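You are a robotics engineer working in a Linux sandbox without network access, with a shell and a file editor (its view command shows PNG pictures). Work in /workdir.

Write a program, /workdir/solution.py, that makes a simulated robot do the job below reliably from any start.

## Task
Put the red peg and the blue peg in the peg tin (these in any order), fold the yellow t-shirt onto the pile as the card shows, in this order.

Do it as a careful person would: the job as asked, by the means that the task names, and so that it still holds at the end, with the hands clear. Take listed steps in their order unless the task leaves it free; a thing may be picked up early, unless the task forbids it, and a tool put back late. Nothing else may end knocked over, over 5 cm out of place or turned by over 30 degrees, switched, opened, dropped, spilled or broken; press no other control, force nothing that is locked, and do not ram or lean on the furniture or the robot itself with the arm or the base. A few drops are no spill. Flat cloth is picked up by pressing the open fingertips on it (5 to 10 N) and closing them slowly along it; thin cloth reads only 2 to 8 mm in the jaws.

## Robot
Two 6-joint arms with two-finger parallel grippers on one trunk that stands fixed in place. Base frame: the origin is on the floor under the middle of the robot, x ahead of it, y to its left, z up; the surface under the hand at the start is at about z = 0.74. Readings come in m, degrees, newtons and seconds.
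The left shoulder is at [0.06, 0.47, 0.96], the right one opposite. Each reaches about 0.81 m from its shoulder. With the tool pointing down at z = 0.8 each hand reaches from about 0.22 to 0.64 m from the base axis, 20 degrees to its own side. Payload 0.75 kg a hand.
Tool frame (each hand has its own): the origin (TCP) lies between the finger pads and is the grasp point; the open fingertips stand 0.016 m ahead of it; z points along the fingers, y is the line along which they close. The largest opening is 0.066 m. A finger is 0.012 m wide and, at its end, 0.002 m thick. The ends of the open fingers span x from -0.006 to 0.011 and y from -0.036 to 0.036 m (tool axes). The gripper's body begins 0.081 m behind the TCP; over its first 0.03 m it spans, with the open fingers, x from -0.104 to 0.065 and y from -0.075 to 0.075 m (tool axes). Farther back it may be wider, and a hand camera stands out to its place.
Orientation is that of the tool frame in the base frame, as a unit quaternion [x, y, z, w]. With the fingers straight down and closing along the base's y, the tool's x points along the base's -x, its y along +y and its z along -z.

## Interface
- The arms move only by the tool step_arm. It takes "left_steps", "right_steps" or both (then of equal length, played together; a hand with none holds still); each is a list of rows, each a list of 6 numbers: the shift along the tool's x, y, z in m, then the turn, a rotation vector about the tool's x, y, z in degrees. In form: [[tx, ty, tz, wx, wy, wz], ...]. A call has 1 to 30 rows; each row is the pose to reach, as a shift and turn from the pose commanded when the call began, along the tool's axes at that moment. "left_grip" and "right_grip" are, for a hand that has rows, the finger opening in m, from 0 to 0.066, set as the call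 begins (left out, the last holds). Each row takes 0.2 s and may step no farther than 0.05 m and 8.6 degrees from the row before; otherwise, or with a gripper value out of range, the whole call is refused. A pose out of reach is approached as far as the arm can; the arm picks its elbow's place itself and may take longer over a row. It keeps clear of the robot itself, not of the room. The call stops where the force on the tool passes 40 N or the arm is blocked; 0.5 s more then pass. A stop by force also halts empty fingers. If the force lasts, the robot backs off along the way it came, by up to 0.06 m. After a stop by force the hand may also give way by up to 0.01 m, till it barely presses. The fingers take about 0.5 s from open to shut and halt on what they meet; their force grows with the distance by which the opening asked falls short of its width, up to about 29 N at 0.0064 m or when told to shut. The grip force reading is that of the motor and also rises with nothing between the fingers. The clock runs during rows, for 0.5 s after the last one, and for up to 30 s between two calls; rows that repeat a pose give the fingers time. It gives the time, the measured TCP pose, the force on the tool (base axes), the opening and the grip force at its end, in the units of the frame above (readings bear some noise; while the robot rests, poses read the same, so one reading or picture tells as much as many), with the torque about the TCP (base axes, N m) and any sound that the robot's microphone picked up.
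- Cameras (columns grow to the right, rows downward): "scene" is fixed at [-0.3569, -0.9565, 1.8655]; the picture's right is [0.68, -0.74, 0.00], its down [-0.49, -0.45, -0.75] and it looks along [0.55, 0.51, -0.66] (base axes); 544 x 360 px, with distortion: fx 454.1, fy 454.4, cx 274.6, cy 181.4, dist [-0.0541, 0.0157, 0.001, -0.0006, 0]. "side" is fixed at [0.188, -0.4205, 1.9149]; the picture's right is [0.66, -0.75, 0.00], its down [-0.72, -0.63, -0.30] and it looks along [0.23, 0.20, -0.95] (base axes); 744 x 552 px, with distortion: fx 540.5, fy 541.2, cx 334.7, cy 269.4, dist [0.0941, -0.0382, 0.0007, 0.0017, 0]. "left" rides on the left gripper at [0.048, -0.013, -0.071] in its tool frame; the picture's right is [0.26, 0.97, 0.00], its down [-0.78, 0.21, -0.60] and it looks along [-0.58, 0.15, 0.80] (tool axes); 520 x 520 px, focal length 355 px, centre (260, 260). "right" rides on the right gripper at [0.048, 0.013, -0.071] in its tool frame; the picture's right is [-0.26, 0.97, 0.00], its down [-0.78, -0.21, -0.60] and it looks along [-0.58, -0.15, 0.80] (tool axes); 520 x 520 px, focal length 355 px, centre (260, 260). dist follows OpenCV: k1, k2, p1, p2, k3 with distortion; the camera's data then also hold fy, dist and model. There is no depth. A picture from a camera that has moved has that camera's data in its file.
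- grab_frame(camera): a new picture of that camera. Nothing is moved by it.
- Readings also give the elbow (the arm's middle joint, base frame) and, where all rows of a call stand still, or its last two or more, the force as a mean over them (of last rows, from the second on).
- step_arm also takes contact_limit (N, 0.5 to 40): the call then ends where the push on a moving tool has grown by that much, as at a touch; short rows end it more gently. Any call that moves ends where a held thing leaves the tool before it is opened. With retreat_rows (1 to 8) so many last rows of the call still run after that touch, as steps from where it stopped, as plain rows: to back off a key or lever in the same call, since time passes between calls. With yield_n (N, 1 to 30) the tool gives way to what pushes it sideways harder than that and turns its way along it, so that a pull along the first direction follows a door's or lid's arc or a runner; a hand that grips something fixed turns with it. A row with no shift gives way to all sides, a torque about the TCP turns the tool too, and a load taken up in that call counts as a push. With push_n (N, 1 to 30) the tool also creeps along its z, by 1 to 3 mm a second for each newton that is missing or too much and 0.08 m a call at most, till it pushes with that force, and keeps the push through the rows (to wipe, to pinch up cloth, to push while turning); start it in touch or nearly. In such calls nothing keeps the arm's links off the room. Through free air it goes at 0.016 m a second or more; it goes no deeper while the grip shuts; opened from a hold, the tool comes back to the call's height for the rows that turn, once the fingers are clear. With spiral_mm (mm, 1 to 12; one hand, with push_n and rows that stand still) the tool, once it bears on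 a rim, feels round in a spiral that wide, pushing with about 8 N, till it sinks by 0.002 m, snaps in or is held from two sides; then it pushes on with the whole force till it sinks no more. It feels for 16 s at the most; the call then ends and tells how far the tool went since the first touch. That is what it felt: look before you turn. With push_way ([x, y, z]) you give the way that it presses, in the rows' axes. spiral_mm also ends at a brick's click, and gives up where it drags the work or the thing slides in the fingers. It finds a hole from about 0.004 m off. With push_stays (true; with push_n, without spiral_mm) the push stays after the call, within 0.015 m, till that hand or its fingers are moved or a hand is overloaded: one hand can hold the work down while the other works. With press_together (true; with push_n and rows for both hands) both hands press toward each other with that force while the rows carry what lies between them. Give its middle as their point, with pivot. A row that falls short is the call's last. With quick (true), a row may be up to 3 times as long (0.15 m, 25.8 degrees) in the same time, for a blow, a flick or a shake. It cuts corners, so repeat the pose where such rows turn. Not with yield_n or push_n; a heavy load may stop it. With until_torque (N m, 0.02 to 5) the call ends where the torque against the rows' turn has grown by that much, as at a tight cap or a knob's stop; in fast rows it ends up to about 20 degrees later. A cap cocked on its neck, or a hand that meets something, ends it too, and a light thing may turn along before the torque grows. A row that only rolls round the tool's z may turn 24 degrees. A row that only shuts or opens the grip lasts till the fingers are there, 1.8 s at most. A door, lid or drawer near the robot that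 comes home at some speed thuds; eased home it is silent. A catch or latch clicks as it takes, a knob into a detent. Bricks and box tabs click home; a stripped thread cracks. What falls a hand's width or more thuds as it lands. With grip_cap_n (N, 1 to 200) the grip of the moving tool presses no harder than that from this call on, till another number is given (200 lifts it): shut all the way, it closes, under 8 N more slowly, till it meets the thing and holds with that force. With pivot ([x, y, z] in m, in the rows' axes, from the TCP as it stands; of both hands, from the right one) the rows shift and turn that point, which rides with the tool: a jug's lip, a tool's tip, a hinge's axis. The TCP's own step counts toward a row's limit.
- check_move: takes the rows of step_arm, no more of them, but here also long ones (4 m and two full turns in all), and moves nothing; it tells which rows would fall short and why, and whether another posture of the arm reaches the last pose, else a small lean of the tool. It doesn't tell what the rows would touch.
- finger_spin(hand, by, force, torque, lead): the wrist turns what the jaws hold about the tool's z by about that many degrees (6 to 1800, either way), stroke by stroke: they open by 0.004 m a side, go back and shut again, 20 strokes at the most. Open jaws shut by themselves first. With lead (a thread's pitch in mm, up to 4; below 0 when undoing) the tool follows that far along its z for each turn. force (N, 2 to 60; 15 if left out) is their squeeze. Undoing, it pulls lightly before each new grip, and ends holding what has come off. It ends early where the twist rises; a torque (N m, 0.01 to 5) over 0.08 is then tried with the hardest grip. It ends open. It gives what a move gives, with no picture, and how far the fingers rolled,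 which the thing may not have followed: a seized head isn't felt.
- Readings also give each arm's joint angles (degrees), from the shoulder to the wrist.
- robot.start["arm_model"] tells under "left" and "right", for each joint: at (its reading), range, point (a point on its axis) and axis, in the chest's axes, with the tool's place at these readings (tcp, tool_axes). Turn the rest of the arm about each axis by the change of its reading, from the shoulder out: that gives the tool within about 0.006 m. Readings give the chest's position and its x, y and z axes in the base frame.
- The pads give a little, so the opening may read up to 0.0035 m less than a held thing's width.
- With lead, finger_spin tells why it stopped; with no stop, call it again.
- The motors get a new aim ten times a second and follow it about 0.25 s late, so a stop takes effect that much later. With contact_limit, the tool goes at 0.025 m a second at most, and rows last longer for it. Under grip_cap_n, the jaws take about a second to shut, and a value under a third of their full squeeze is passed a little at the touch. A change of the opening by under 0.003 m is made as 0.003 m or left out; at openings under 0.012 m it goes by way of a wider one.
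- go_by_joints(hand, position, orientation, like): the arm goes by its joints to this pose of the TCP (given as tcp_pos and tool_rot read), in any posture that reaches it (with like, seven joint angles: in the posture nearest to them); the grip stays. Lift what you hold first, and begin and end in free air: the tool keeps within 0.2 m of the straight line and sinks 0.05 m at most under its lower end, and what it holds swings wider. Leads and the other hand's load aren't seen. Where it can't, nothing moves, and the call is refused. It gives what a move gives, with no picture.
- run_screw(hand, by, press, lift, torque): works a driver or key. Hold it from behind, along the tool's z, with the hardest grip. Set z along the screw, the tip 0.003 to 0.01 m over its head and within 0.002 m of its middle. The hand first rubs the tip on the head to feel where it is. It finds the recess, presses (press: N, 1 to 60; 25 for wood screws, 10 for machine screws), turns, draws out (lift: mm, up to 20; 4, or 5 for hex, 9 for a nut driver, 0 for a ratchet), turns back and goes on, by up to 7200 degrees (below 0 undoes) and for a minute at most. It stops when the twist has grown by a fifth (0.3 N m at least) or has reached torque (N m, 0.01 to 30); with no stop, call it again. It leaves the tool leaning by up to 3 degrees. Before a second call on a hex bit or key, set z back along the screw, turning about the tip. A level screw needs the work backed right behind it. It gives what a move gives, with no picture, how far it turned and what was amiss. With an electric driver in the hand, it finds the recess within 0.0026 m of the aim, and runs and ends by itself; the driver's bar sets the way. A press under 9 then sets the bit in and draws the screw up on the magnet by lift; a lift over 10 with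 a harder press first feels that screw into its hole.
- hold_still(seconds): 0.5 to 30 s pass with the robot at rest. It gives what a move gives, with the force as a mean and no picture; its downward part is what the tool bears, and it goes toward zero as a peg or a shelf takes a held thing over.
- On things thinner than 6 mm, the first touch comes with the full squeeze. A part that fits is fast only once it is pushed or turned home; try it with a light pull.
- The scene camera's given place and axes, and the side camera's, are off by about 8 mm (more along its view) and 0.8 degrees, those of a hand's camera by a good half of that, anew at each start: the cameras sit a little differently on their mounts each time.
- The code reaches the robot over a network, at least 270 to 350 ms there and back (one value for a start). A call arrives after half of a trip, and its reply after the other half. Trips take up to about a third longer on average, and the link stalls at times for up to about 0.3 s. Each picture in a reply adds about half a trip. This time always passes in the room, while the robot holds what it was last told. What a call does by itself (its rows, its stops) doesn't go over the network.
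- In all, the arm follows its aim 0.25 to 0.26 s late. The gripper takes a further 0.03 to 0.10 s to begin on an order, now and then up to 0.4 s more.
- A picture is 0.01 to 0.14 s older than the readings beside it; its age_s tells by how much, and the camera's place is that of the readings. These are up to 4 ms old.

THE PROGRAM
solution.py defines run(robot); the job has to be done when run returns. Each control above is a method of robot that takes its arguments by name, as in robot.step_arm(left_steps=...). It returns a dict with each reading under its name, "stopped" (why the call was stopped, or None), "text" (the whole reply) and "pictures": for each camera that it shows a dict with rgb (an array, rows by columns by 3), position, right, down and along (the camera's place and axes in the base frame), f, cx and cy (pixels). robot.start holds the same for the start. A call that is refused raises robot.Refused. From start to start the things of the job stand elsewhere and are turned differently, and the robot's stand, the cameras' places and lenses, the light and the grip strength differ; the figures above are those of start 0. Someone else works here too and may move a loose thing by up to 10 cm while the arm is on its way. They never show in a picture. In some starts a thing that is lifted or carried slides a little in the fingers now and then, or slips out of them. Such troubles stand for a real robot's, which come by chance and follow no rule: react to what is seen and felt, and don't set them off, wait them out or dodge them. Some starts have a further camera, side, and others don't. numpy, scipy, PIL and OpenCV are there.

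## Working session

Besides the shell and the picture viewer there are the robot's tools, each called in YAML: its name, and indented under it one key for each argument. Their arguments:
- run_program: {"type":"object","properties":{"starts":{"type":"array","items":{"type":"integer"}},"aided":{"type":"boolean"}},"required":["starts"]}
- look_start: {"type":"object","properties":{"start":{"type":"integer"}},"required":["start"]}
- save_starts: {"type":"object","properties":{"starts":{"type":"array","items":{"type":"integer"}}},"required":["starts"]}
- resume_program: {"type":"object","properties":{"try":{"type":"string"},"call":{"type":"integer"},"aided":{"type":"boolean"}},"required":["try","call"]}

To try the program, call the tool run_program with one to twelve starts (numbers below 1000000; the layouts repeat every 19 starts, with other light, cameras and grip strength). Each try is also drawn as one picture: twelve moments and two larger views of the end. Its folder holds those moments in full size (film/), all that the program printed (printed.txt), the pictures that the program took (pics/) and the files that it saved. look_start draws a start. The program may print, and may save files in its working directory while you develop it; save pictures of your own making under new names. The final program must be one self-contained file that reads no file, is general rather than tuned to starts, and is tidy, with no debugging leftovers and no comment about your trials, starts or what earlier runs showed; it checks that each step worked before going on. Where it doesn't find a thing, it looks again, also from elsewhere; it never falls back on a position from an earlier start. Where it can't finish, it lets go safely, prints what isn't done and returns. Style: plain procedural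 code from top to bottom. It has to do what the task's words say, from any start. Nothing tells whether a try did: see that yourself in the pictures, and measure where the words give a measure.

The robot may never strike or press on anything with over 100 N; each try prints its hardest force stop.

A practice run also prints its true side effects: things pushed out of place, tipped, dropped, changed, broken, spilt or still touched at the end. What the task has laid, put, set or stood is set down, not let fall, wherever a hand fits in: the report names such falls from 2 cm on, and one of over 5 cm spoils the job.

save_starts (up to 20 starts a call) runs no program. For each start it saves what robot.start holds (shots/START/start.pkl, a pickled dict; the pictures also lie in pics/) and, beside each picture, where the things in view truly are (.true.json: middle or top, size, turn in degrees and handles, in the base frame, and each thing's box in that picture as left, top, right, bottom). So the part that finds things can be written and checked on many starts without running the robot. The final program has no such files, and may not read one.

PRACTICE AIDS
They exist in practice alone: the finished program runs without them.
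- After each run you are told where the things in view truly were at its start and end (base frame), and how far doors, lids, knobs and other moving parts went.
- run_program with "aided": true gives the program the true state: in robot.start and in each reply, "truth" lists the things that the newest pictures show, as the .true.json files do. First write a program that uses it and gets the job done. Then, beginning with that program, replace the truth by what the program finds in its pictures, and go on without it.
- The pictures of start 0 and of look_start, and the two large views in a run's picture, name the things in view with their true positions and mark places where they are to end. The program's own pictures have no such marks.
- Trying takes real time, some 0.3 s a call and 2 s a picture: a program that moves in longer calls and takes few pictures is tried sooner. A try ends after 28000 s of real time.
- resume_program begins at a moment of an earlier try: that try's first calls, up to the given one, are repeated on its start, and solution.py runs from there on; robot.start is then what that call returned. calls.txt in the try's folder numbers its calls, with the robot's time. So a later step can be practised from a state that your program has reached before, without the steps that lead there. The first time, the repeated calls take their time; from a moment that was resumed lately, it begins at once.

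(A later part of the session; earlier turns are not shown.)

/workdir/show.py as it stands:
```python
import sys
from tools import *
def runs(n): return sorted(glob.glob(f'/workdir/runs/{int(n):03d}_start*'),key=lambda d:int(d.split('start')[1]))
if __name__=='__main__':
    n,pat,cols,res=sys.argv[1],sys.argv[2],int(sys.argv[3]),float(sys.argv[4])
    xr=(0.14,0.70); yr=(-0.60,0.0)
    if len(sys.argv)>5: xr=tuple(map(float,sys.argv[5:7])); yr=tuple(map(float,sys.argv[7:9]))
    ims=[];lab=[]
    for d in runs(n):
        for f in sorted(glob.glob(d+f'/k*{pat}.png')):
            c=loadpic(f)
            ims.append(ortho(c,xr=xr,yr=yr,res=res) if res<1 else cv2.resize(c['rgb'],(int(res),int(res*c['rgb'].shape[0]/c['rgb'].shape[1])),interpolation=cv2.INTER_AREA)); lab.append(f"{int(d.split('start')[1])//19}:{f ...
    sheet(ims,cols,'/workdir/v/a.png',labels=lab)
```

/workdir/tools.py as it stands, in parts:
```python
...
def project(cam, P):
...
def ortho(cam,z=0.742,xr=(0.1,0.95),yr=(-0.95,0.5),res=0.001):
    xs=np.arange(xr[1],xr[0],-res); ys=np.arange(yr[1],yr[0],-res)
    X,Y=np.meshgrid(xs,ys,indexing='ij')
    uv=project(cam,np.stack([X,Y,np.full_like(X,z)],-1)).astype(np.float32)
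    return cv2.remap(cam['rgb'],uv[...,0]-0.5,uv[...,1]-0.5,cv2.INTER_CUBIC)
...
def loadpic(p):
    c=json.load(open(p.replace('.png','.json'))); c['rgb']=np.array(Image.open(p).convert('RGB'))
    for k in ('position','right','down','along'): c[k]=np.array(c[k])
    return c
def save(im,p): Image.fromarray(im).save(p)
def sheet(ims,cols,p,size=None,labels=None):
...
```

run_program:
  starts: [2,21,40,59,78,97,116,135,154,173,192,211]
  aided: true

```text
start 2: the program ran to its end; ended at 102 s after 44 calls; force stops 0; side effects: none; picture: runs/008_start2/film.png
truly, at the start (base frame, m): red peg middle [0.291, 0.068, 0.748], turned -33.0 degrees; wash tin top [0.445, 0.12, 0.744], turned -90.0 degrees; blue peg middle [0.454, 0.281, 0.748], turned 5.0 degrees; yellow t-shirt middle [0.481, -0.23, 0.742], its own corners (two of the hem, then the upper outer ends) [[0.259, -0.408, 0.742], [0.241, -0.076, 0.742], [0.583, 0.028, 0.743], [0.609, -0.476, 0.743]], the middle of its top edge [0.684, -0.219, 0.742], 100% lying open; peg tin middle [0.445, 0.12, 0.757], turned -90.0 degrees
truly, at the end (base frame, m): red peg middle [0.291, 0.068, 0.748], turned -33.0 degrees; wash tin top [0.445, 0.12, 0.744], turned -90.0 degrees; blue peg middle [0.454, 0.281, 0.748], turned 5.0 degrees; yellow t-shirt middle [0.371, -0.602, 0.793], its own corners (two of the hem, then the upper outer ends) [[0.384, -0.511, 0.76], [0.385, -0.618, 0.783], [0.417, -0.563, 0.784], [0.399, -0.647, 0.801]], the middle of its top edge [0.487, -0.589, 0.775], 25% lying open; peg tin middle [0.445, 0.12, 0.757], turned -90.0 degrees

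start 21: the program ran to its end; ended at 103 s after 44 calls; force stops 0; side effects: none; picture: runs/008_start21/film.png
truly, at the start (base frame, m): red peg middle [0.291, 0.068, 0.748], turned -33.0 degrees; wash tin top [0.445, 0.12, 0.744], turned -90.0 degrees; blue peg middle [0.454, 0.281, 0.748], turned 5.0 degrees; yellow t-shirt middle [0.481, -0.229, 0.742], its own corners (two of the hem, then the upper outer ends) [[0.259, -0.408, 0.742], [0.241, -0.075, 0.742], [0.583, 0.029, 0.743], [0.609, -0.476, 0.743]], the middle of its top edge [0.684, -0.219, 0.742], 100% lying open; peg tin middle [0.445, 0.12, 0.757], turned -90.0 degrees
truly, at the end (base frame, m): red peg middle [0.291, 0.068, 0.748], turned -33.0 degrees; wash tin top [0.445, 0.12, 0.744], turned -90.0 degrees; blue peg middle [0.454, 0.281, 0.748], turned 5.0 degrees; yellow t-shirt middle [0.369, -0.591, 0.793], its own corners (two of the hem, then the upper outer ends) [[0.415, -0.516, 0.75], [0.393, -0.626, 0.783], [0.421, -0.544, 0.787], [0.407, -0.624, 0.804]], the middle of its top edge [0.464, -0.583, 0.787], 24% lying open; peg tin middle [0.445, 0.12, 0.757], turned -90.0 degrees

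start 40: the program ran to its end; ended at 96 s after 44 calls; force stops 0; side effects: none; picture: runs/008_start40/film.png
truly, at the start (base frame, m): red peg middle [0.291, 0.068, 0.748], turned -33.0 degrees; wash tin top [0.445, 0.12, 0.744], turned -90.0 degrees; blue peg middle [0.454, 0.281, 0.748], turned 5.0 degrees; yellow t-shirt middle [0.481, -0.229, 0.742], its own corners (two of the hem, then the upper outer ends) [[0.259, -0.408, 0.742], [0.241, -0.075, 0.742], [0.583, 0.029, 0.743], [0.609, -0.476, 0.743]], the middle of its top edge [0.684, -0.219, 0.742], 100% lying open; peg tin middle [0.445, 0.12, 0.757], turned -90.0 degrees
truly, at the end (base frame, m): red peg middle [0.291, 0.068, 0.748], turned -33.0 degrees; wash tin top [0.445, 0.12, 0.744], turned -90.0 degrees; blue peg middle [0.454, 0.281, 0.748], turned 5.0 degrees; yellow t-shirt middle [0.374, -0.59, 0.793], its own corners (two of the hem, then the upper outer ends) [[0.413, -0.533, 0.742], [0.389, -0.627, 0.783], [0.427, -0.546, 0.786], [0.423, -0.577, 0.791]], the middle of its top edge [0.46, -0.581, 0.783], 25% lying open; peg tin middle [0.445, 0.12, 0.757], turned -90.0 degrees

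start 59: the program ran to its end; ended at 102 s after 44 calls; force stops 0; side effects: none; picture: runs/008_start59/film.png
truly, at the start (base frame, m): red peg middle [0.291, 0.068, 0.748], turned -33.0 degrees; wash tin top [0.445, 0.12, 0.744], turned -90.0 degrees; blue peg middle [0.454, 0.281, 0.748], turned 5.0 degrees; yellow t-shirt middle [0.481, -0.229, 0.742], its own corners (two of the hem, then the upper outer ends) [[0.259, -0.408, 0.742], [0.241, -0.075, 0.742], [0.583, 0.029, 0.743], [0.609, -0.476, 0.743]], the middle of its top edge [0.684, -0.219, 0.742], 100% lying open; peg tin middle [0.445, 0.12, 0.757], turned -90.0 degrees
truly, at the end (base frame, m): red peg middle [0.291, 0.068, 0.748], turned -33.0 degrees; wash tin top [0.445, 0.12, 0.744], turned -90.0 degrees; blue peg middle [0.454, 0.281, 0.748], turned 5.0 degrees; yellow t-shirt middle [0.366, -0.586, 0.791], its own corners (two of the hem, then the upper outer ends) [[0.419, -0.644, 0.785], [0.383, -0.613, 0.785], [0.421, -0.566, 0.788], [0.426, -0.596, 0.805]], the middle of its top edge [0.49, -0.567, 0.775], 28% lying open; peg tin middle [0.445, 0.12, 0.757], turned -90.0 degrees

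start 78: the program ran to its end; ended at 100 s after 44 calls; force stops 0; side effects: none; picture: runs/008_start78/film.png
truly, at the start (base frame, m): red peg middle [0.291, 0.068, 0.748], turned -33.0 degrees; wash tin top [0.445, 0.12, 0.744], turned -90.0 degrees; blue peg middle [0.454, 0.281, 0.748], turned 5.0 degrees; yellow t-shirt middle [0.481, -0.23, 0.742], its own corners (two of the hem, then the upper outer ends) [[0.259, -0.408, 0.742], [0.241, -0.076, 0.742], [0.583, 0.028, 0.743], [0.609, -0.476, 0.743]], the middle of its top edge [0.684, -0.219, 0.742], 100% lying open; peg tin middle [0.445, 0.12, 0.757], turned -90.0 degrees
truly, at the end (base frame, m): red peg middle [0.291, 0.068, 0.748], turned -33.0 degrees; wash tin top [0.445, 0.12, 0.744], turned -90.0 degrees; blue peg middle [0.454, 0.281, 0.748], turned 5.0 degrees; yellow t-shirt middle [0.385, -0.589, 0.794], its own corners (two of the hem, then the upper outer ends) [[0.419, -0.519, 0.745], [0.419, -0.615, 0.785], [0.444, -0.552, 0.784], [0.429, -0.593, 0.792]], the middle of its top edge [0.475, -0.601, 0.783], 23% lying open; peg tin middle [0.445, 0.12, 0.757], turned -90.0 degrees

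start 97: the program ran to its end; ended at 101 s after 44 calls; force stops 0; side effects: none; picture: runs/008_start97/film.png
truly, at the start (base frame, m): red peg middle [0.291, 0.068, 0.748], turned -33.0 degrees; wash tin top [0.445, 0.12, 0.744], turned -90.0 degrees; blue peg middle [0.454, 0.281, 0.748], turned 5.0 degrees; yellow t-shirt middle [0.481, -0.23, 0.742], its own corners (two of the hem, then the upper outer ends) [[0.259, -0.408, 0.742], [0.241, -0.076, 0.742], [0.583, 0.028, 0.743], [0.609, -0.476, 0.743]], the middle of its top edge [0.684, -0.219, 0.742], 100% lying open; peg tin middle [0.445, 0.12, 0.757], turned -90.0 degrees
truly, at the end (base frame, m): red peg middle [0.291, 0.068, 0.748], turned -33.0 degrees; wash tin top [0.445, 0.12, 0.744], turned -90.0 degrees; blue peg middle [0.454, 0.281, 0.748], turned 5.0 degrees; yellow t-shirt middle [0.383, -0.554, 0.785], its own corners (two of the hem, then the upper outer ends) [[0.437, -0.492, 0.742], [0.388, -0.51, 0.775], [0.407, -0.543, 0.778], [0.423, -0.603, 0.786]], the middle of its top edge [0.502, -0.582, 0.778], 28% lying open; peg tin middle [0.445, 0.12, 0.757], turned -90.0 degrees

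start 116: the program ran to its end; ended at 105 s after 44 calls; force stops 0; side effects: none; picture: runs/008_start116/film.png
truly, at the start (base frame, m): red peg middle [0.291, 0.068, 0.748], turned -33.0 degrees; wash tin top [0.445, 0.12, 0.744], turned -90.0 degrees; blue peg middle [0.454, 0.281, 0.748], turned 5.0 degrees; yellow t-shirt middle [0.481, -0.23, 0.742], its own corners (two of the hem, then the upper outer ends) [[0.259, -0.408, 0.742], [0.241, -0.076, 0.742], [0.583, 0.028, 0.743], [0.609, -0.476, 0.743]], the middle of its top edge [0.684, -0.219, 0.742], 100% lying open; peg tin middle [0.445, 0.12, 0.757], turned -90.0 degrees
truly, at the end (base frame, m): red peg middle [0.291, 0.068, 0.748], turned -33.0 degrees; wash tin top [0.445, 0.12, 0.744], turned -90.0 degrees; blue peg middle [0.454, 0.281, 0.748], turned 5.0 degrees; yellow t-shirt middle [0.374, -0.564, 0.782], its own corners (two of the hem, then the upper outer ends) [[0.393, -0.485, 0.742], [0.377, -0.527, 0.767], [0.415, -0.557, 0.767], [0.436, -0.61, 0.794]], the middle of its top edge [0.483, -0.611, 0.788], 25% lying open; peg tin middle [0.445, 0.12, 0.757], turned -90.0 degrees

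start 135: the program ran to its end; ended at 104 s after 44 calls; force stops 0; side effects: none; picture: runs/008_start135/film.png
truly, at the start (base frame, m): red peg middle [0.291, 0.068, 0.748], turned -33.0 degrees; wash tin top [0.445, 0.12, 0.744], turned -90.0 degrees; blue peg middle [0.454, 0.281, 0.748], turned 5.0 degrees; yellow t-shirt middle [0.481, -0.23, 0.742], its own corners (two of the hem, then the upper outer ends) [[0.259, -0.408, 0.742], [0.241, -0.076, 0.742], [0.583, 0.028, 0.743], [0.609, -0.476, 0.743]], the middle of its top edge [0.684, -0.219, 0.742], 100% lying open; peg tin middle [0.445, 0.12, 0.757], turned -90.0 degrees
truly, at the end (base frame, m): red peg middle [0.291, 0.068, 0.748], turned -33.0 degrees; wash tin top [0.445, 0.12, 0.744], turned -90.0 degrees; blue peg middle [0.454, 0.281, 0.748], turned 5.0 degrees; yellow t-shirt middle [0.377, -0.573, 0.785], its own corners (two of the hem, then the upper outer ends) [[0.422, -0.534, 0.743], [0.333, -0.543, 0.788], [0.439, -0.568, 0.784], [0.406, -0.661, 0.806]], the middle of its top edge [0.458, -0.579, 0.783], 25% lying open; peg tin middle [0.445, 0.12, 0.757], turned -90.0 degrees

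start 154: the program ran to its end; ended at 98 s after 44 calls; force stops 0; side effects: none; picture: runs/008_start154/film.png
truly, at the start (base frame, m): red peg middle [0.291, 0.068, 0.748], turned -33.0 degrees; wash tin top [0.445, 0.12, 0.744], turned -90.0 degrees; blue peg middle [0.454, 0.281, 0.748], turned 5.0 degrees; yellow t-shirt middle [0.481, -0.23, 0.742], its own corners (two of the hem, then the upper outer ends) [[0.259, -0.408, 0.742], [0.241, -0.076, 0.742], [0.583, 0.028, 0.743], [0.609, -0.476, 0.743]], the middle of its top edge [0.684, -0.219, 0.742], 100% lying open; peg tin middle [0.445, 0.12, 0.757], turned -90.0 degrees
truly, at the end (base frame, m): red peg middle [0.291, 0.068, 0.748], turned -33.0 degrees; wash tin top [0.445, 0.12, 0.744], turned -90.0 degrees; blue peg middle [0.454, 0.281, 0.748], turned 5.0 degrees; yellow t-shirt middle [0.377, -0.614, 0.798], its own corners (two of the hem, then the upper outer ends) [[0.409, -0.529, 0.798], [0.361, -0.654, 0.79], [0.426, -0.591, 0.784], [0.418, -0.638, 0.8]], the middle of its top edge [0.487, -0.617, 0.788], 26% lying open; peg tin middle [0.445, 0.12, 0.757], turned -90.0 degrees

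start 173: the program ran to its end; ended at 99 s after 44 calls; force stops 0; side effects: none; picture: runs/008_start173/film.png
truly, at the start (base frame, m): red peg middle [0.291, 0.068, 0.748], turned -33.0 degrees; wash tin top [0.445, 0.12, 0.744], turned -90.0 degrees; blue peg middle [0.454, 0.281, 0.748], turned 5.0 degrees; yellow t-shirt middle [0.481, -0.23, 0.742], its own corners (two of the hem, then the upper outer ends) [[0.259, -0.408, 0.742], [0.241, -0.076, 0.742], [0.583, 0.028, 0.743], [0.609, -0.476, 0.743]], the middle of its top edge [0.684, -0.219, 0.742], 100% lying open; peg tin middle [0.445, 0.12, 0.757], turned -90.0 degrees
truly, at the end (base frame, m): red peg middle [0.291, 0.068, 0.748], turned -33.0 degrees; wash tin top [0.445, 0.12, 0.744], turned -90.0 degrees; blue peg middle [0.454, 0.281, 0.748], turned 5.0 degrees; yellow t-shirt middle [0.376, -0.587, 0.793], its own corners (two of the hem, then the upper outer ends) [[0.412, -0.541, 0.742], [0.371, -0.616, 0.785], [0.426, -0.548, 0.784], [0.419, -0.596, 0.794]], the middle of its top edge [0.486, -0.6, 0.786], 25% lying open; peg tin middle [0.445, 0.12, 0.757], turned -90.0 degrees

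start 192: the program ran to its end; ended at 61 s after 22 calls; force stops 0; side effects: none; picture: runs/008_start192/film.png
truly, at the start (base frame, m): red peg middle [0.291, 0.068, 0.748], turned -33.0 degrees; wash tin top [0.445, 0.12, 0.744], turned -90.0 degrees; blue peg middle [0.454, 0.281, 0.748], turned 5.0 degrees; yellow t-shirt middle [0.481, -0.23, 0.742], its own corners (two of the hem, then the upper outer ends) [[0.259, -0.408, 0.742], [0.241, -0.076, 0.742], [0.583, 0.028, 0.743], [0.609, -0.476, 0.743]], the middle of its top edge [0.684, -0.219, 0.742], 100% lying open; peg tin middle [0.445, 0.12, 0.757], turned -90.0 degrees
truly, at the end (base frame, m): red peg middle [0.291, 0.068, 0.748], turned -33.0 degrees; wash tin top [0.445, 0.12, 0.744], turned -90.0 degrees; blue peg middle [0.454, 0.281, 0.748], turned 5.0 degrees; yellow t-shirt middle [0.49, -0.233, 0.748], its own corners (two of the hem, then the upper outer ends) [[0.273, -0.313, 0.747], [0.27, -0.167, 0.746], [0.597, -0.292, 0.76], [0.597, -0.197, 0.758]], the middle of its top edge [0.685, -0.231, 0.742], 51% lying open; folded blue t-shirt middle [0.379, -0.637, 0.771], turned -93.0 degrees; folded green t-shirt middle [0.389, -0.637, 0.75], turned -96.0 degrees; peg tin middle [0.445, 0.12, 0.757], turned -90.0 degrees

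start 211: the program ran to its end; ended at 58 s after 22 calls; force stops 0; side effects: none; picture: runs/008_start211/film.png
truly, at the start (base frame, m): red peg middle [0.291, 0.068, 0.748], turned -33.0 degrees; wash tin top [0.445, 0.12, 0.744], turned -90.0 degrees; blue peg middle [0.454, 0.281, 0.748], turned 5.0 degrees; yellow t-shirt middle [0.481, -0.23, 0.742], its own corners (two of the hem, then the upper outer ends) [[0.259, -0.408, 0.742], [0.241, -0.076, 0.742], [0.583, 0.028, 0.743], [0.609, -0.476, 0.743]], the middle of its top edge [0.684, -0.219, 0.742], 100% lying open; peg tin middle [0.445, 0.12, 0.757], turned -90.0 degrees
truly, at the end (base frame, m): red peg middle [0.291, 0.068, 0.748], turned -33.0 degrees; wash tin top [0.445, 0.12, 0.744], turned -90.0 degrees; blue peg middle [0.454, 0.281, 0.748], turned 5.0 degrees; yellow t-shirt middle [0.494, -0.233, 0.748], its own corners (two of the hem, then the upper outer ends) [[0.274, -0.308, 0.747], [0.269, -0.157, 0.746], [0.613, -0.281, 0.754], [0.599, -0.232, 0.754]], the middle of its top edge [0.692, -0.234, 0.742], 52% lying open; folded blue t-shirt middle [0.379, -0.637, 0.771], turned -93.0 degrees; folded green t-shirt middle [0.389, -0.637, 0.75], turned -96.0 degrees; peg tin middle [0.445, 0.12, 0.757], turned -90.0 degrees
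```

```bash
cd /workdir; python show.py 8 '_z_side' 5 0.0012 0.18 0.6 -0.83 -0.40; cp v/a.png v/b.png; python show.py 8 '_s_side' 5 0.0012 0.2 0.62 -0.47 -0.05; cp v/a.png v/c.png; python - <<'E'
import cv2,numpy as np
a=cv2.imread('/workdir/v/c.png');b=cv2.imread('/workdir/v/b.png');w=min(a.shape[1],b.shape[1]);cv2.imwrite('/workdir/v/a.png',np.vstack([a[:,:w],b[:,:w]]))
E
cut -c1-170 runs/008_start2/log.txt | tail -22; grep -h packet runs/008_start*/log.txt; grep STOP runs/008_*/log.txt | cut -c1-260
```

```text
carried t=30.9/157 p=[ 0.5701 -0.2388  0.7666] p-c=[-0.5 -1.3 -6.4] F=[16.1, 7.2, -0.5] gap=0.0031 gf=31.8  
open t=33.2/186 p=[ 0.5689 -0.2626  0.765 ] p-c=[ -3.7   4.8 -12. ] F=[16.2, 8.6, -0.1] gap=0.0201 gf=0.7  
  marks ER,EL,BL,BR,neck [[18, -74], [16, 74], [349, -35], [328, 49], [435, 0]] 0.781
near t=41.6/219 p=[ 0.2603 -0.2443  0.7738] p-c=[-0.5 -2.2  2.1] F=[-3.7, -2.5, 3.2] gap=0.0401 gf=0.1  
press t=44.1/240 p=[ 0.2791 -0.2323  0.7614] p-c=[-2.   8.   9.7] F=[-9.8, -5.0, 23.3] gap=0.0384 gf=0.0  
pinch t=45.6/260 p=[ 0.2841 -0.2364  0.7579] p-c=[3.  3.9 6.2] F=[-3.6, -2.1, 13.2] gap=0.0017 gf=30.9  
carried t=50.3/298 p=[ 0.6424 -0.2343  0.7857] p-c=[-4.3  2.3  0.8] F=[-11.8, -4.9, 3.1] gap=0.0017 gf=30.7  
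open t=53.3/316 p=[ 0.67   -0.2334  0.7945] p-c=[-1.7  2.8  1.6] F=[-18.2, -6.5, 2.3] gap=0.0197 gf=0.1  
  packet [ 0.5675 -0.2365] -2.2 [0.2262 0.1659] fill 0.922 top 0.81
slide press t=63.8/342 p=[ 0.5702 -0.2349  0.7697] p-c=[2.7 1.6 9.7] F=[-5.7, -2.7, 9.1] gap=0.0656 gf=0.6  
slid t=66.7/377 p=[ 0.4091 -0.2554  0.7676] p-c=[10.1  1.6  7.6] F=[9.7, 4.4, 7.7] gap=0.0656 gf=0.0  
  packet [ 0.4057 -0.2548] -0.2 [0.2323 0.1661] fill 0.931 top 0.803
near t=75.0/413 p=[ 0.403  -0.1858  0.8057] p-c=[-2.9 -0.5  4.4] F=[-7.0, -6.9, 2.3] gap=0.0656 gf=0.1  
press t=76.9/423 p=[ 0.4056 -0.1837  0.7675] p-c=[-2.4  1.2  8.2] F=[-11.2, -8.6, 12.8] gap=0.0643 gf=0.0  
closing t=78.0/439 p=[ 0.4069 -0.1836  0.7637] p-c=[-1.1 11.8  8.2] F=[3.6, 6.7, 10.0] gap=0.0432 gf=0.0  
STOP t=80.0/472 p=[ 0.4075 -0.1924  0.7634] p-c=[-0.4 12.3 11.3] F=[-2.1, -1.1, 5.2] gap=0.0228 gf=4.0 stopped in row 1 (right hand): the held thing left the tool; the co
closing t=80.0/472 p=[ 0.4075 -0.1924  0.7634] p-c=[0. 0. 0.] F=[-2.1, -1.1, 5.2] gap=0.0228 gf=4.0 stopped in row 1 (right hand): the held thing left the tool; the comma
pinch t=82.2/497 p=[ 0.4087 -0.1948  0.764 ] p-c=[ 0.8 17.3 14.6] F=[1.5, 8.5, 18.0] gap=0.0092 gf=31.2  
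rolled t=88.3/561 p=[ 0.4034 -0.4365  0.8436] p-c=[-1.8  2.  -0.3] F=[-2.6, 1.2, 2.2] gap=0.0075 gf=27.7  
dragged t=93.2/607 p=[ 0.3821 -0.6759  0.8104] p-c=[ 3.2  9.7 -3.5] F=[-6.1, 8.3, 3.5] gap=0.0078 gf=28.1  
open t=96.6/637 p=[ 0.3796 -0.7375  0.8186] p-c=[ 0.9  5.6 -5.3] F=[-5.9, 7.1, 1.4] gap=0.0347 gf=0.0  
  marks ER,EL,BL,BR,neck [[-21, -256], [-20, -363], [12, -308], [-6, -392], [82, -334]] 0.833
  packet [ 0.5666 -0.2329] -1.0 [0.243  0.1702] fill 0.948 top 0.799
  packet [ 0.4041 -0.2619] -2.5 [0.2451 0.1699] fill 0.943 top 0.799
  packet [ 0.5674 -0.2398] -2.7 [0.2299 0.1635] fill 0.89 top 0.8
  packet [ 0.4046 -0.2605] -3.2 [0.2377 0.163 ] fill 0.833 top 0.797
  packet [ 0.5614 -0.2368] -2.0 [0.2366 0.1673] fill 0.85 top 0.803
  packet [ 0.4068 -0.2591] -1.0 [0.2392 0.167 ] fill 0.849 top 0.8
  packet [ 0.5578 -0.2417] -3.5 [0.2381 0.1688] fill 0.903 top 0.797
  packet [ 0.4036 -0.2571] -2.5 [0.2408 0.1692] fill 0.899 top 0.802
  packet [ 0.4706 -0.2298] 1.4 [0.4197 0.1678] fill 0.997 top 0.767
  packet [ 0.5675 -0.2365] -2.2 [0.2262 0.1659] fill 0.922 top 0.81
  packet [ 0.4057 -0.2548] -0.2 [0.2323 0.1661] fill 0.931 top 0.803
  packet [ 0.5654 -0.2421] -2.4 [0.2266 0.1709] fill 0.963 top 0.802
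  packet [ 0.4118 -0.26  ] -10.9 [0.2316 0.1712] fill 0.966 top 0.802
  packet [ 0.4721 -0.2304] -1.8 [0.4198 0.1716] fill 0.999 top 0.776
  packet [ 0.5688 -0.2269] -0.1 [0.2342 0.1639] fill 0.984 top 0.798
  packet [ 0.406  -0.2581] -6.6 [0.2374 0.1632] fill 0.979 top 0.793
  packet [ 0.5697 -0.2373] -1.1 [0.2254 0.168 ] fill 0.984 top 0.81
  packet [ 0.4091 -0.2596] -6.1 [0.2287 0.167 ] fill 0.983 top 0.808
  packet [ 0.5738 -0.2382] -1.0 [0.2388 0.1664] fill 0.973 top 0.817
  packet [ 0.4013 -0.2613] -5.0 [0.2421 0.1666] fill 0.97 top 0.8
  packet [ 0.5618 -0.2389] -3.6 [0.2357 0.163 ] fill 0.927 top 0.806
  packet [ 0.4051 -0.2548] -1.1 [0.2431 0.1625] fill 0.939 top 0.804
runs/008_start2/log.txt:STOP t=80.0/472 p=[ 0.4075 -0.1924  0.7634] p-c=[-0.4 12.3 11.3] F=[-2.1, -1.1, 5.2] gap=0.0228 gf=4.0 stopped in row 1 (right hand): the held thing left the tool; the commanded pose is now the measured one 
```

View /workdir/v/a.png

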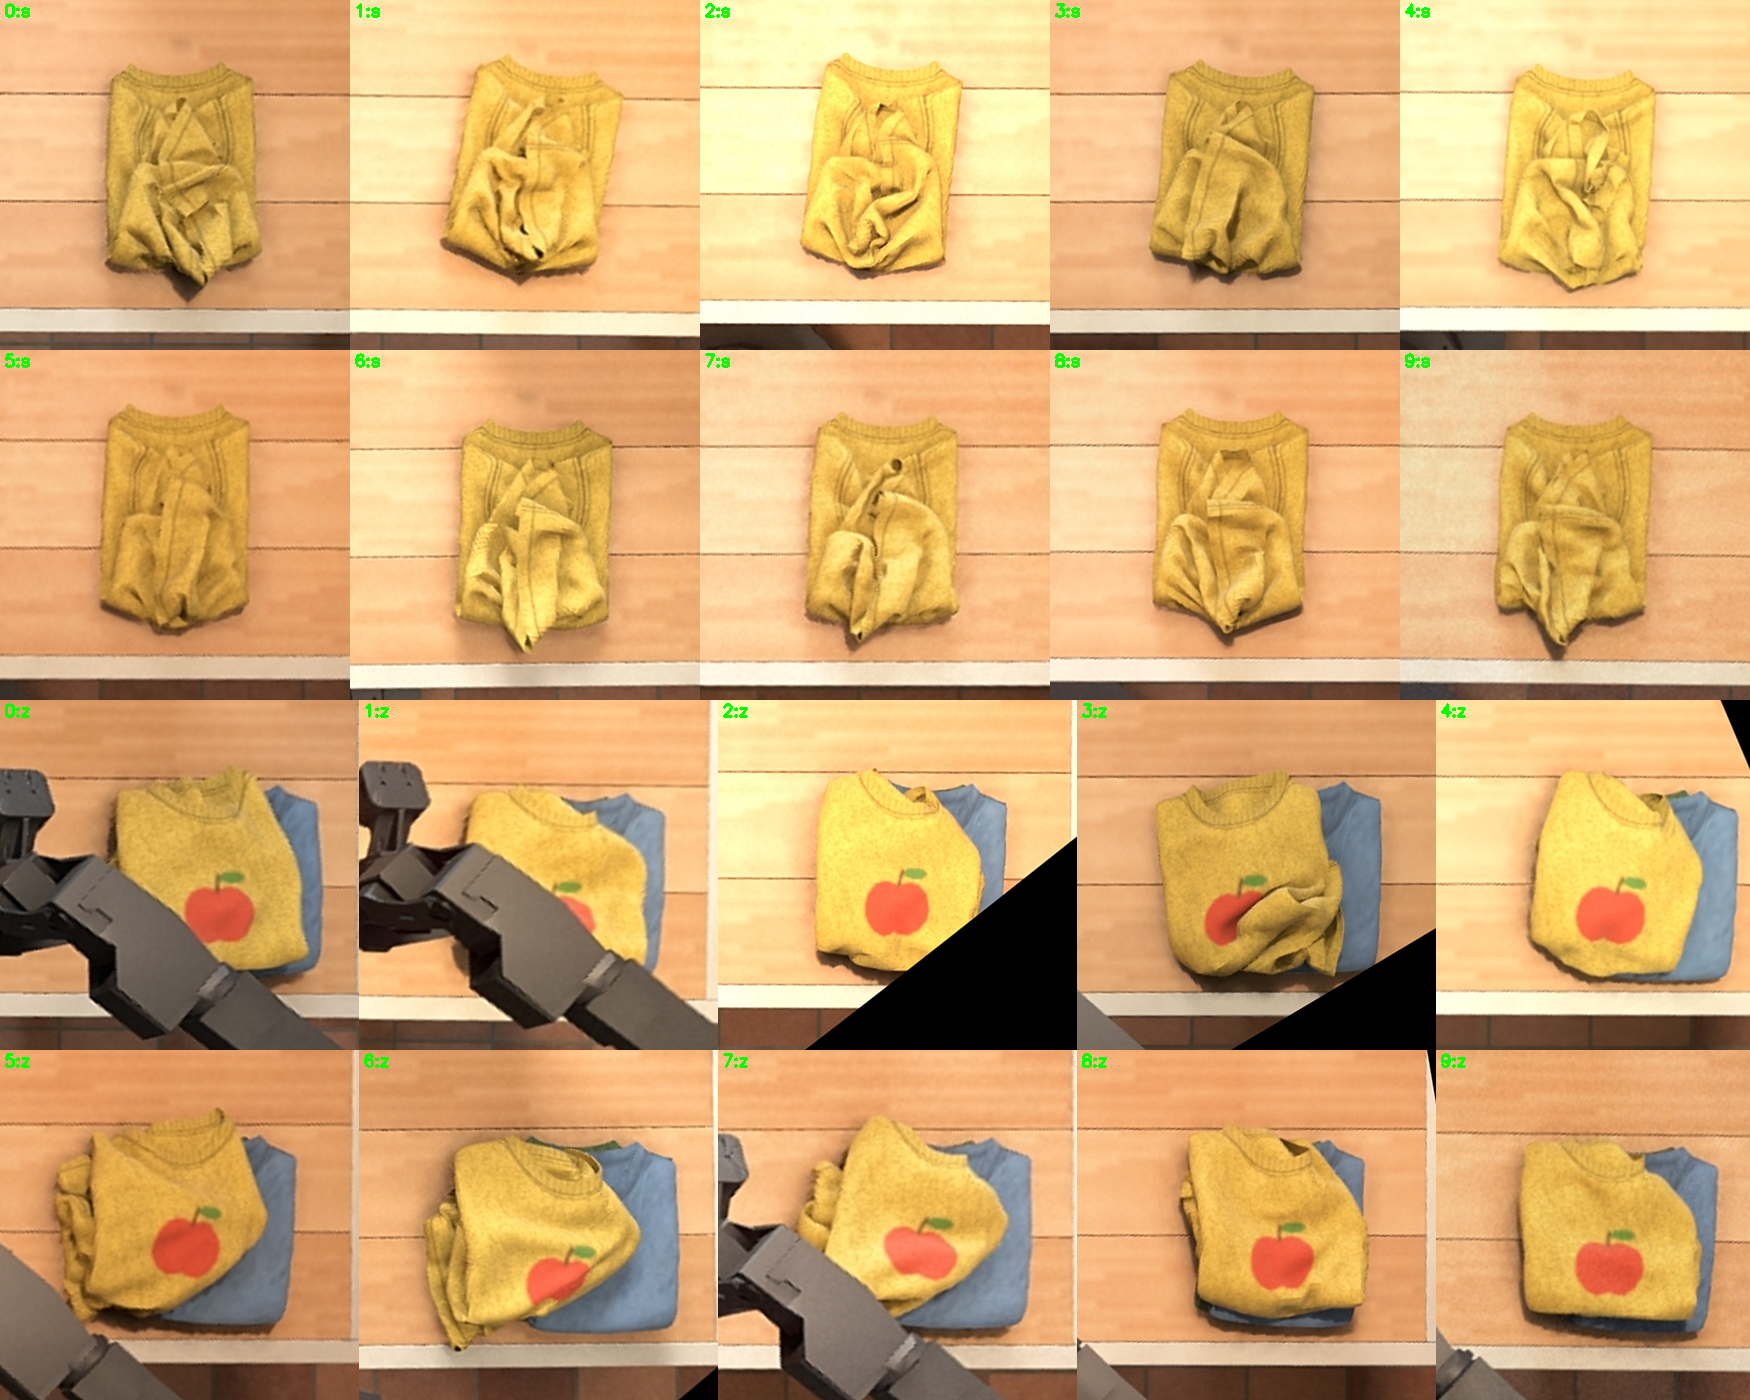

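```bash
cd /workdir
python - <<'E'
from tools import *
from show import runs
R=runs(8); ims=[]
for pat in ('a_side','h_side'):
    for d in R[:6]:
        ims.append(ortho(loadpic(glob.glob(d+'/k*'+pat+'.png')[0]),xr=(0.22,0.72),yr=(-0.39,-0.09),res=0.0012))
sheet(ims,6,'v/a.png')
ims=[]
for k in (0,2,8,9):
    for pat in ('pinch_right','up_scene','rolled_scene','dragged_scene'):
        c=loadpic(glob.glob(R[k]+'/k*'+pat+'.png')[0]); im=c['rgb']
        if 'scene' in pat:
            u,v=project(c,[0.39,-0.42 if 'drag' not in pat else -0.58,0.8]).astype(int); im=cv2.getRectSubPix(im,(160,160),(float(u),float(v)))
        ims.append(cv2.resize(im,(330,330),interpolation=cv2.INTER_CUBIC))
sheet(ims,4,'v/b.png')
E
grep -H pinch runs/008_*/log.txt | awk 'NR%4==0' | cut -c1-160
```

```text
runs/008_start116/log.txt:pinch t=85.7/512 p=[ 0.4091 -0.1832  0.7603] p-c=[ 0.5 14.7 10.9] F=[6.0, 9.7, 14.3] gap=0.0032 gf=32.6  
runs/008_start135/log.txt:pinch t=84.7/497 p=[ 0.4093 -0.186   0.7587] p-c=[ 1.  13.3  9.3] F=[3.4, 8.3, 11.2] gap=0.0046 gf=8.9  
runs/008_start154/log.txt:pinch t=79.5/478 p=[ 0.4139 -0.1881  0.7621] p-c=[ 3.7  1.2 12.7] F=[-6.1, -5.2, 20.8] gap=0.0104 gf=21.2  
runs/008_start173/log.txt:pinch t=79.3/471 p=[ 0.4106 -0.2005  0.7619] p-c=[ 1.8 13.3 12.5] F=[1.3, 5.1, 15.7] gap=0.0072 gf=23.5  
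runs/008_start2/log.txt:pinch t=11.8/35 p=[ 0.5839 -0.4327  0.7576] p-c=[3.9 4.4 9.6] F=[-8.2, -0.1, 11.4] gap=0.0037 gf=30.7  
runs/008_start21/log.txt:pinch t=11.8/35 p=[ 0.5844 -0.431   0.7576] p-c=[3.7 5.  9.6] F=[-4.1, -0.5, 11.4] gap=0.0037 gf=31.4  
runs/008_start211/log.txt:pinch t=11.8/26 p=[ 0.585  -0.4306  0.7575] p-c=[4.4 6.2 9.5] F=[-7.2, -0.7, 12.3] gap=0.0044 gf=21.0  
runs/008_start40/log.txt:pinch t=25.0/105 p=[ 0.5555 -0.0139  0.7611] p-c=[ 5.3  7.6 14.8] F=[9.5, 10.0, 7.5] gap=0.0031 gf=33.4  
runs/008_start59/log.txt:pinch t=26.4/112 p=[ 0.5549 -0.0158  0.7611] p-c=[ 3.5  7.9 14.8] F=[9.2, 9.2, 10.1] gap=0.0031 gf=32.9  
runs/008_start78/log.txt:pinch t=25.9/135 p=[ 0.5565 -0.0147  0.761 ] p-c=[ 5.1  9.6 14.7] F=[9.7, 9.5, 8.7] gap=0.0032 gf=33.0  
runs/008_start97/log.txt:pinch t=26.0/114 p=[ 0.5567 -0.0193  0.7611] p-c=[ 5.2  6.1 14.8] F=[9.0, 9.4, 8.1] gap=0.0034 gf=29.1  
```

View /workdir/v/a.png

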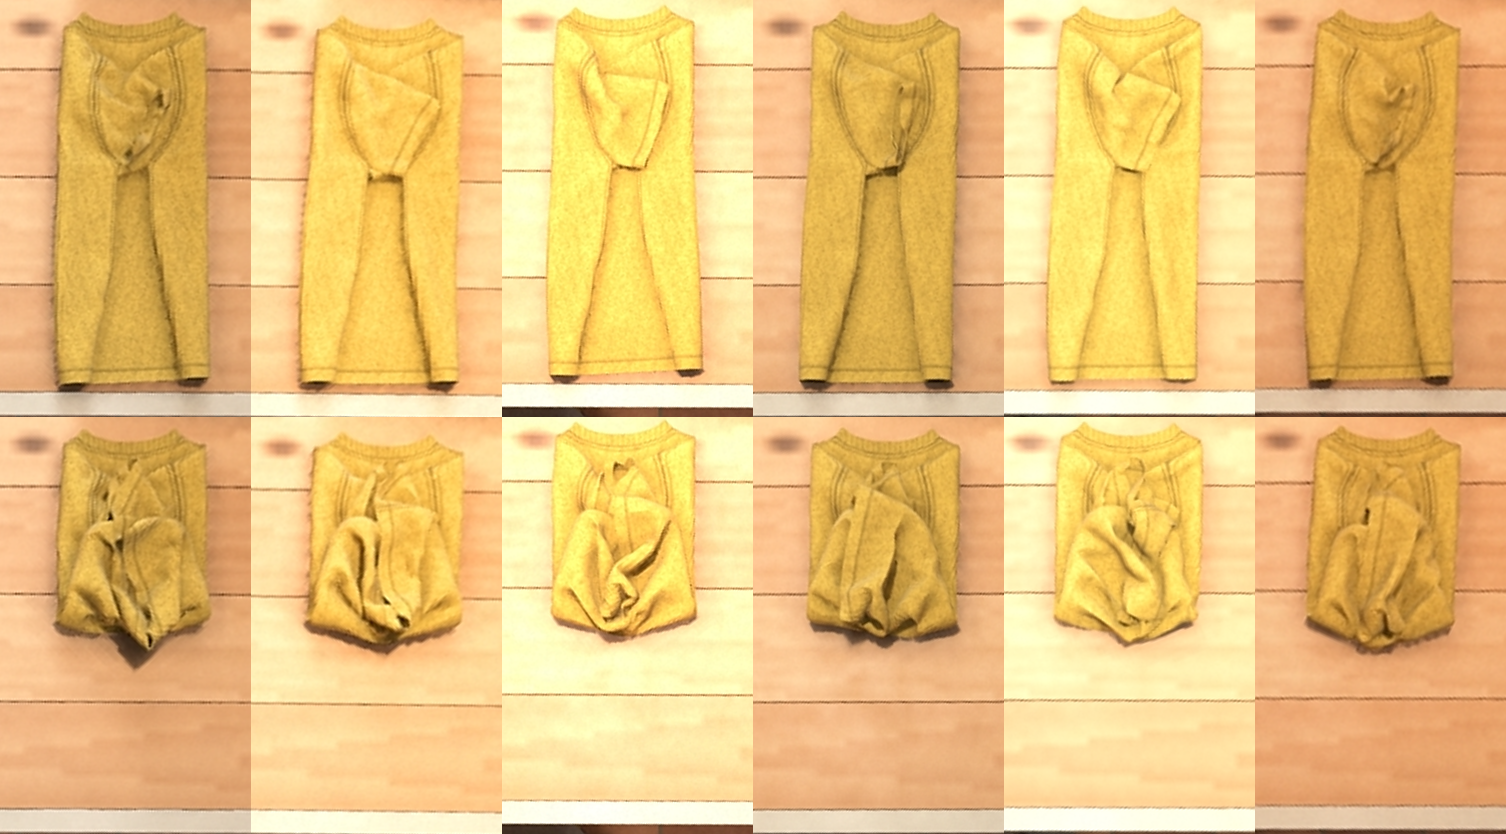

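View /workdir/v/b.png

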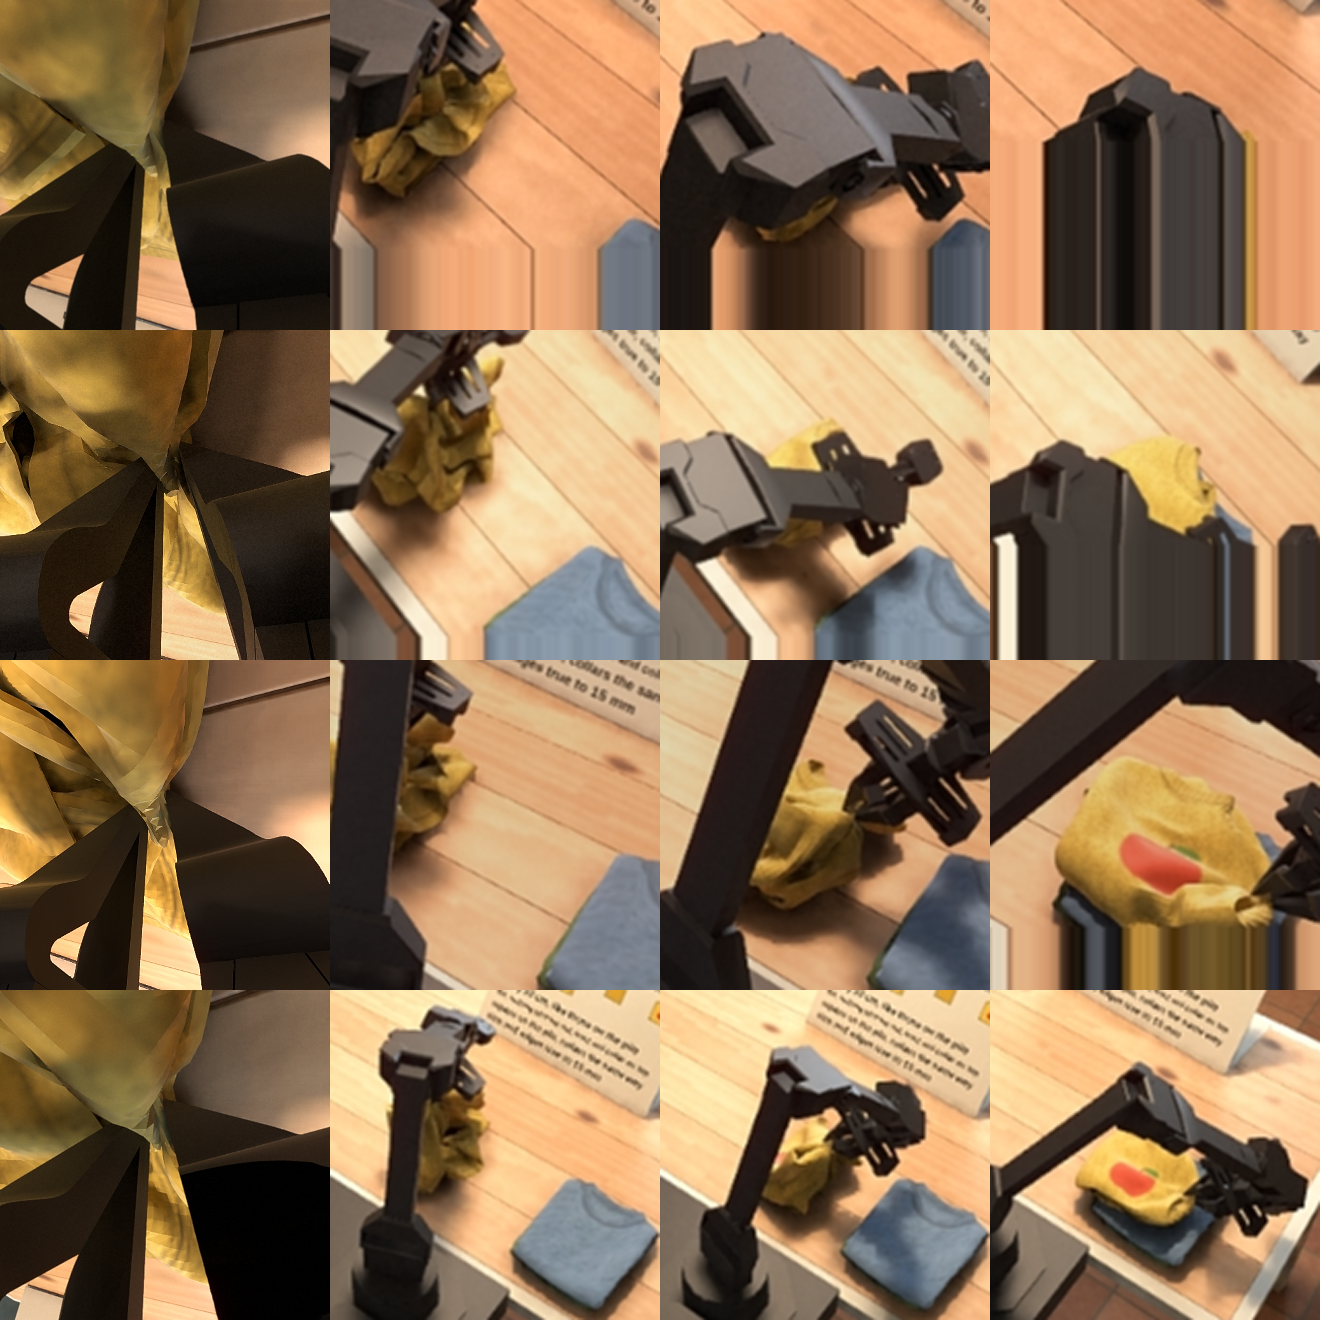

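```bash
cd /workdir; python - <<'E'
from tools import *
from show import runs
R=runs(8); ims=[]
for k in (0,2,4,8,9):
    im=np.array(Image.open(R[k]+'/film.png').convert('RGB')); print(im.shape)
save(im,'v/a.png')
E
```

```text
(1000, 1280, 3)
(1000, 1280, 3)
(1000, 1280, 3)
(1000, 1280, 3)
(1000, 1280, 3)
```

View /workdir/v/a.png

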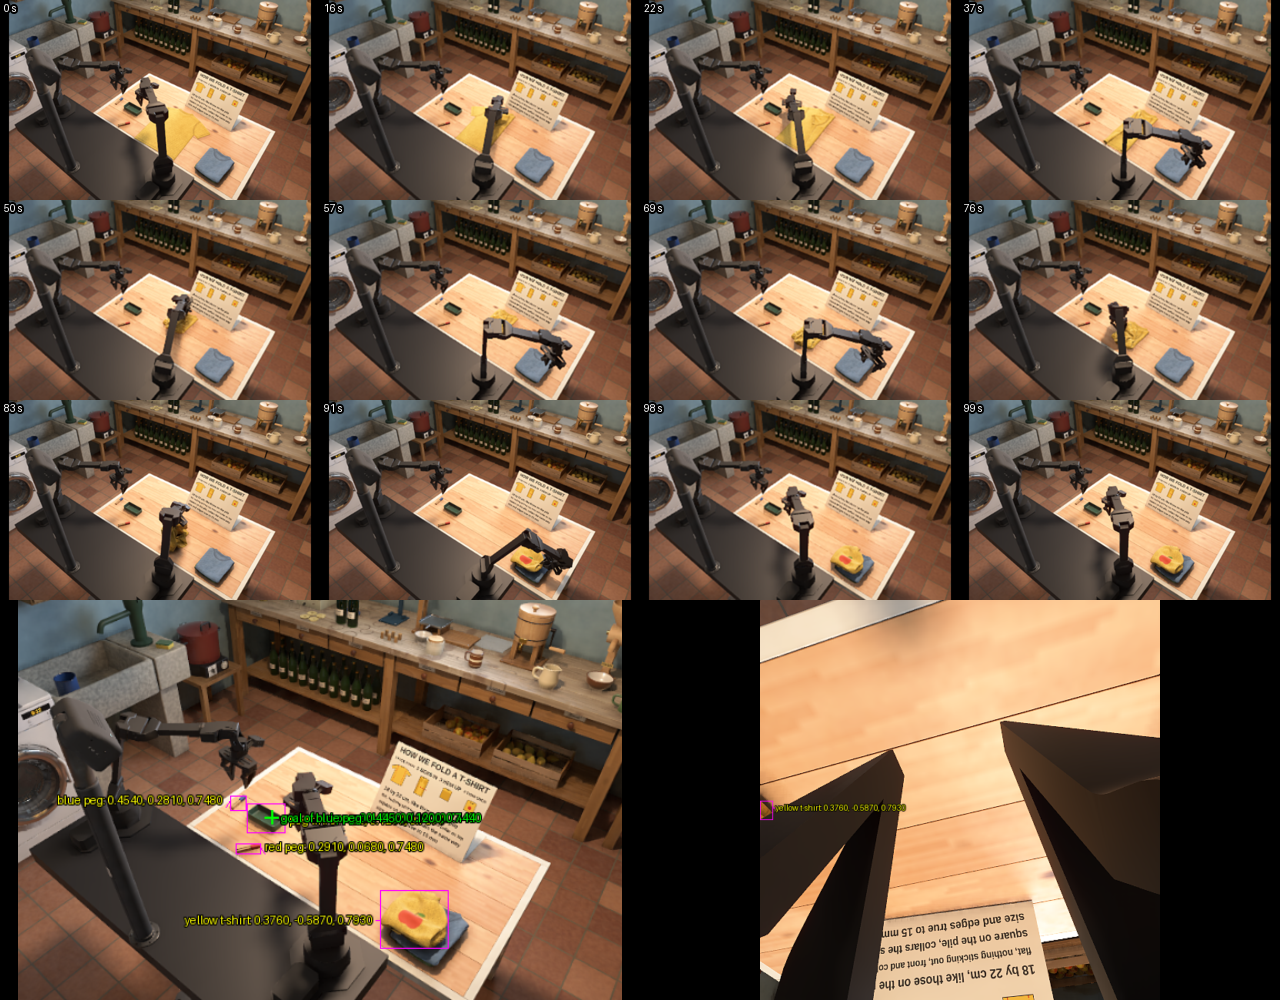

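```bash
cd /workdir; python - <<'E'
from tools import *
from show import runs
R=runs(7); ims=[]
for pat in ('k02_a_side','k04_hemheld_side'):
    for k in (0,2,3,5,7):
        ims.append(ortho(loadpic(R[k]+'/'+pat+'.png'),xr=(0.22,0.72),yr=(-0.39,-0.09),res=0.0012))
for k in (0,2,3,5,7): ims.append(cv2.resize(loadpic(R[k]+'/k03_hempinch_right.png')['rgb'],(250,250)))
sheet(ims,5,'v/a.png')
E
```

```text
(no output)
```

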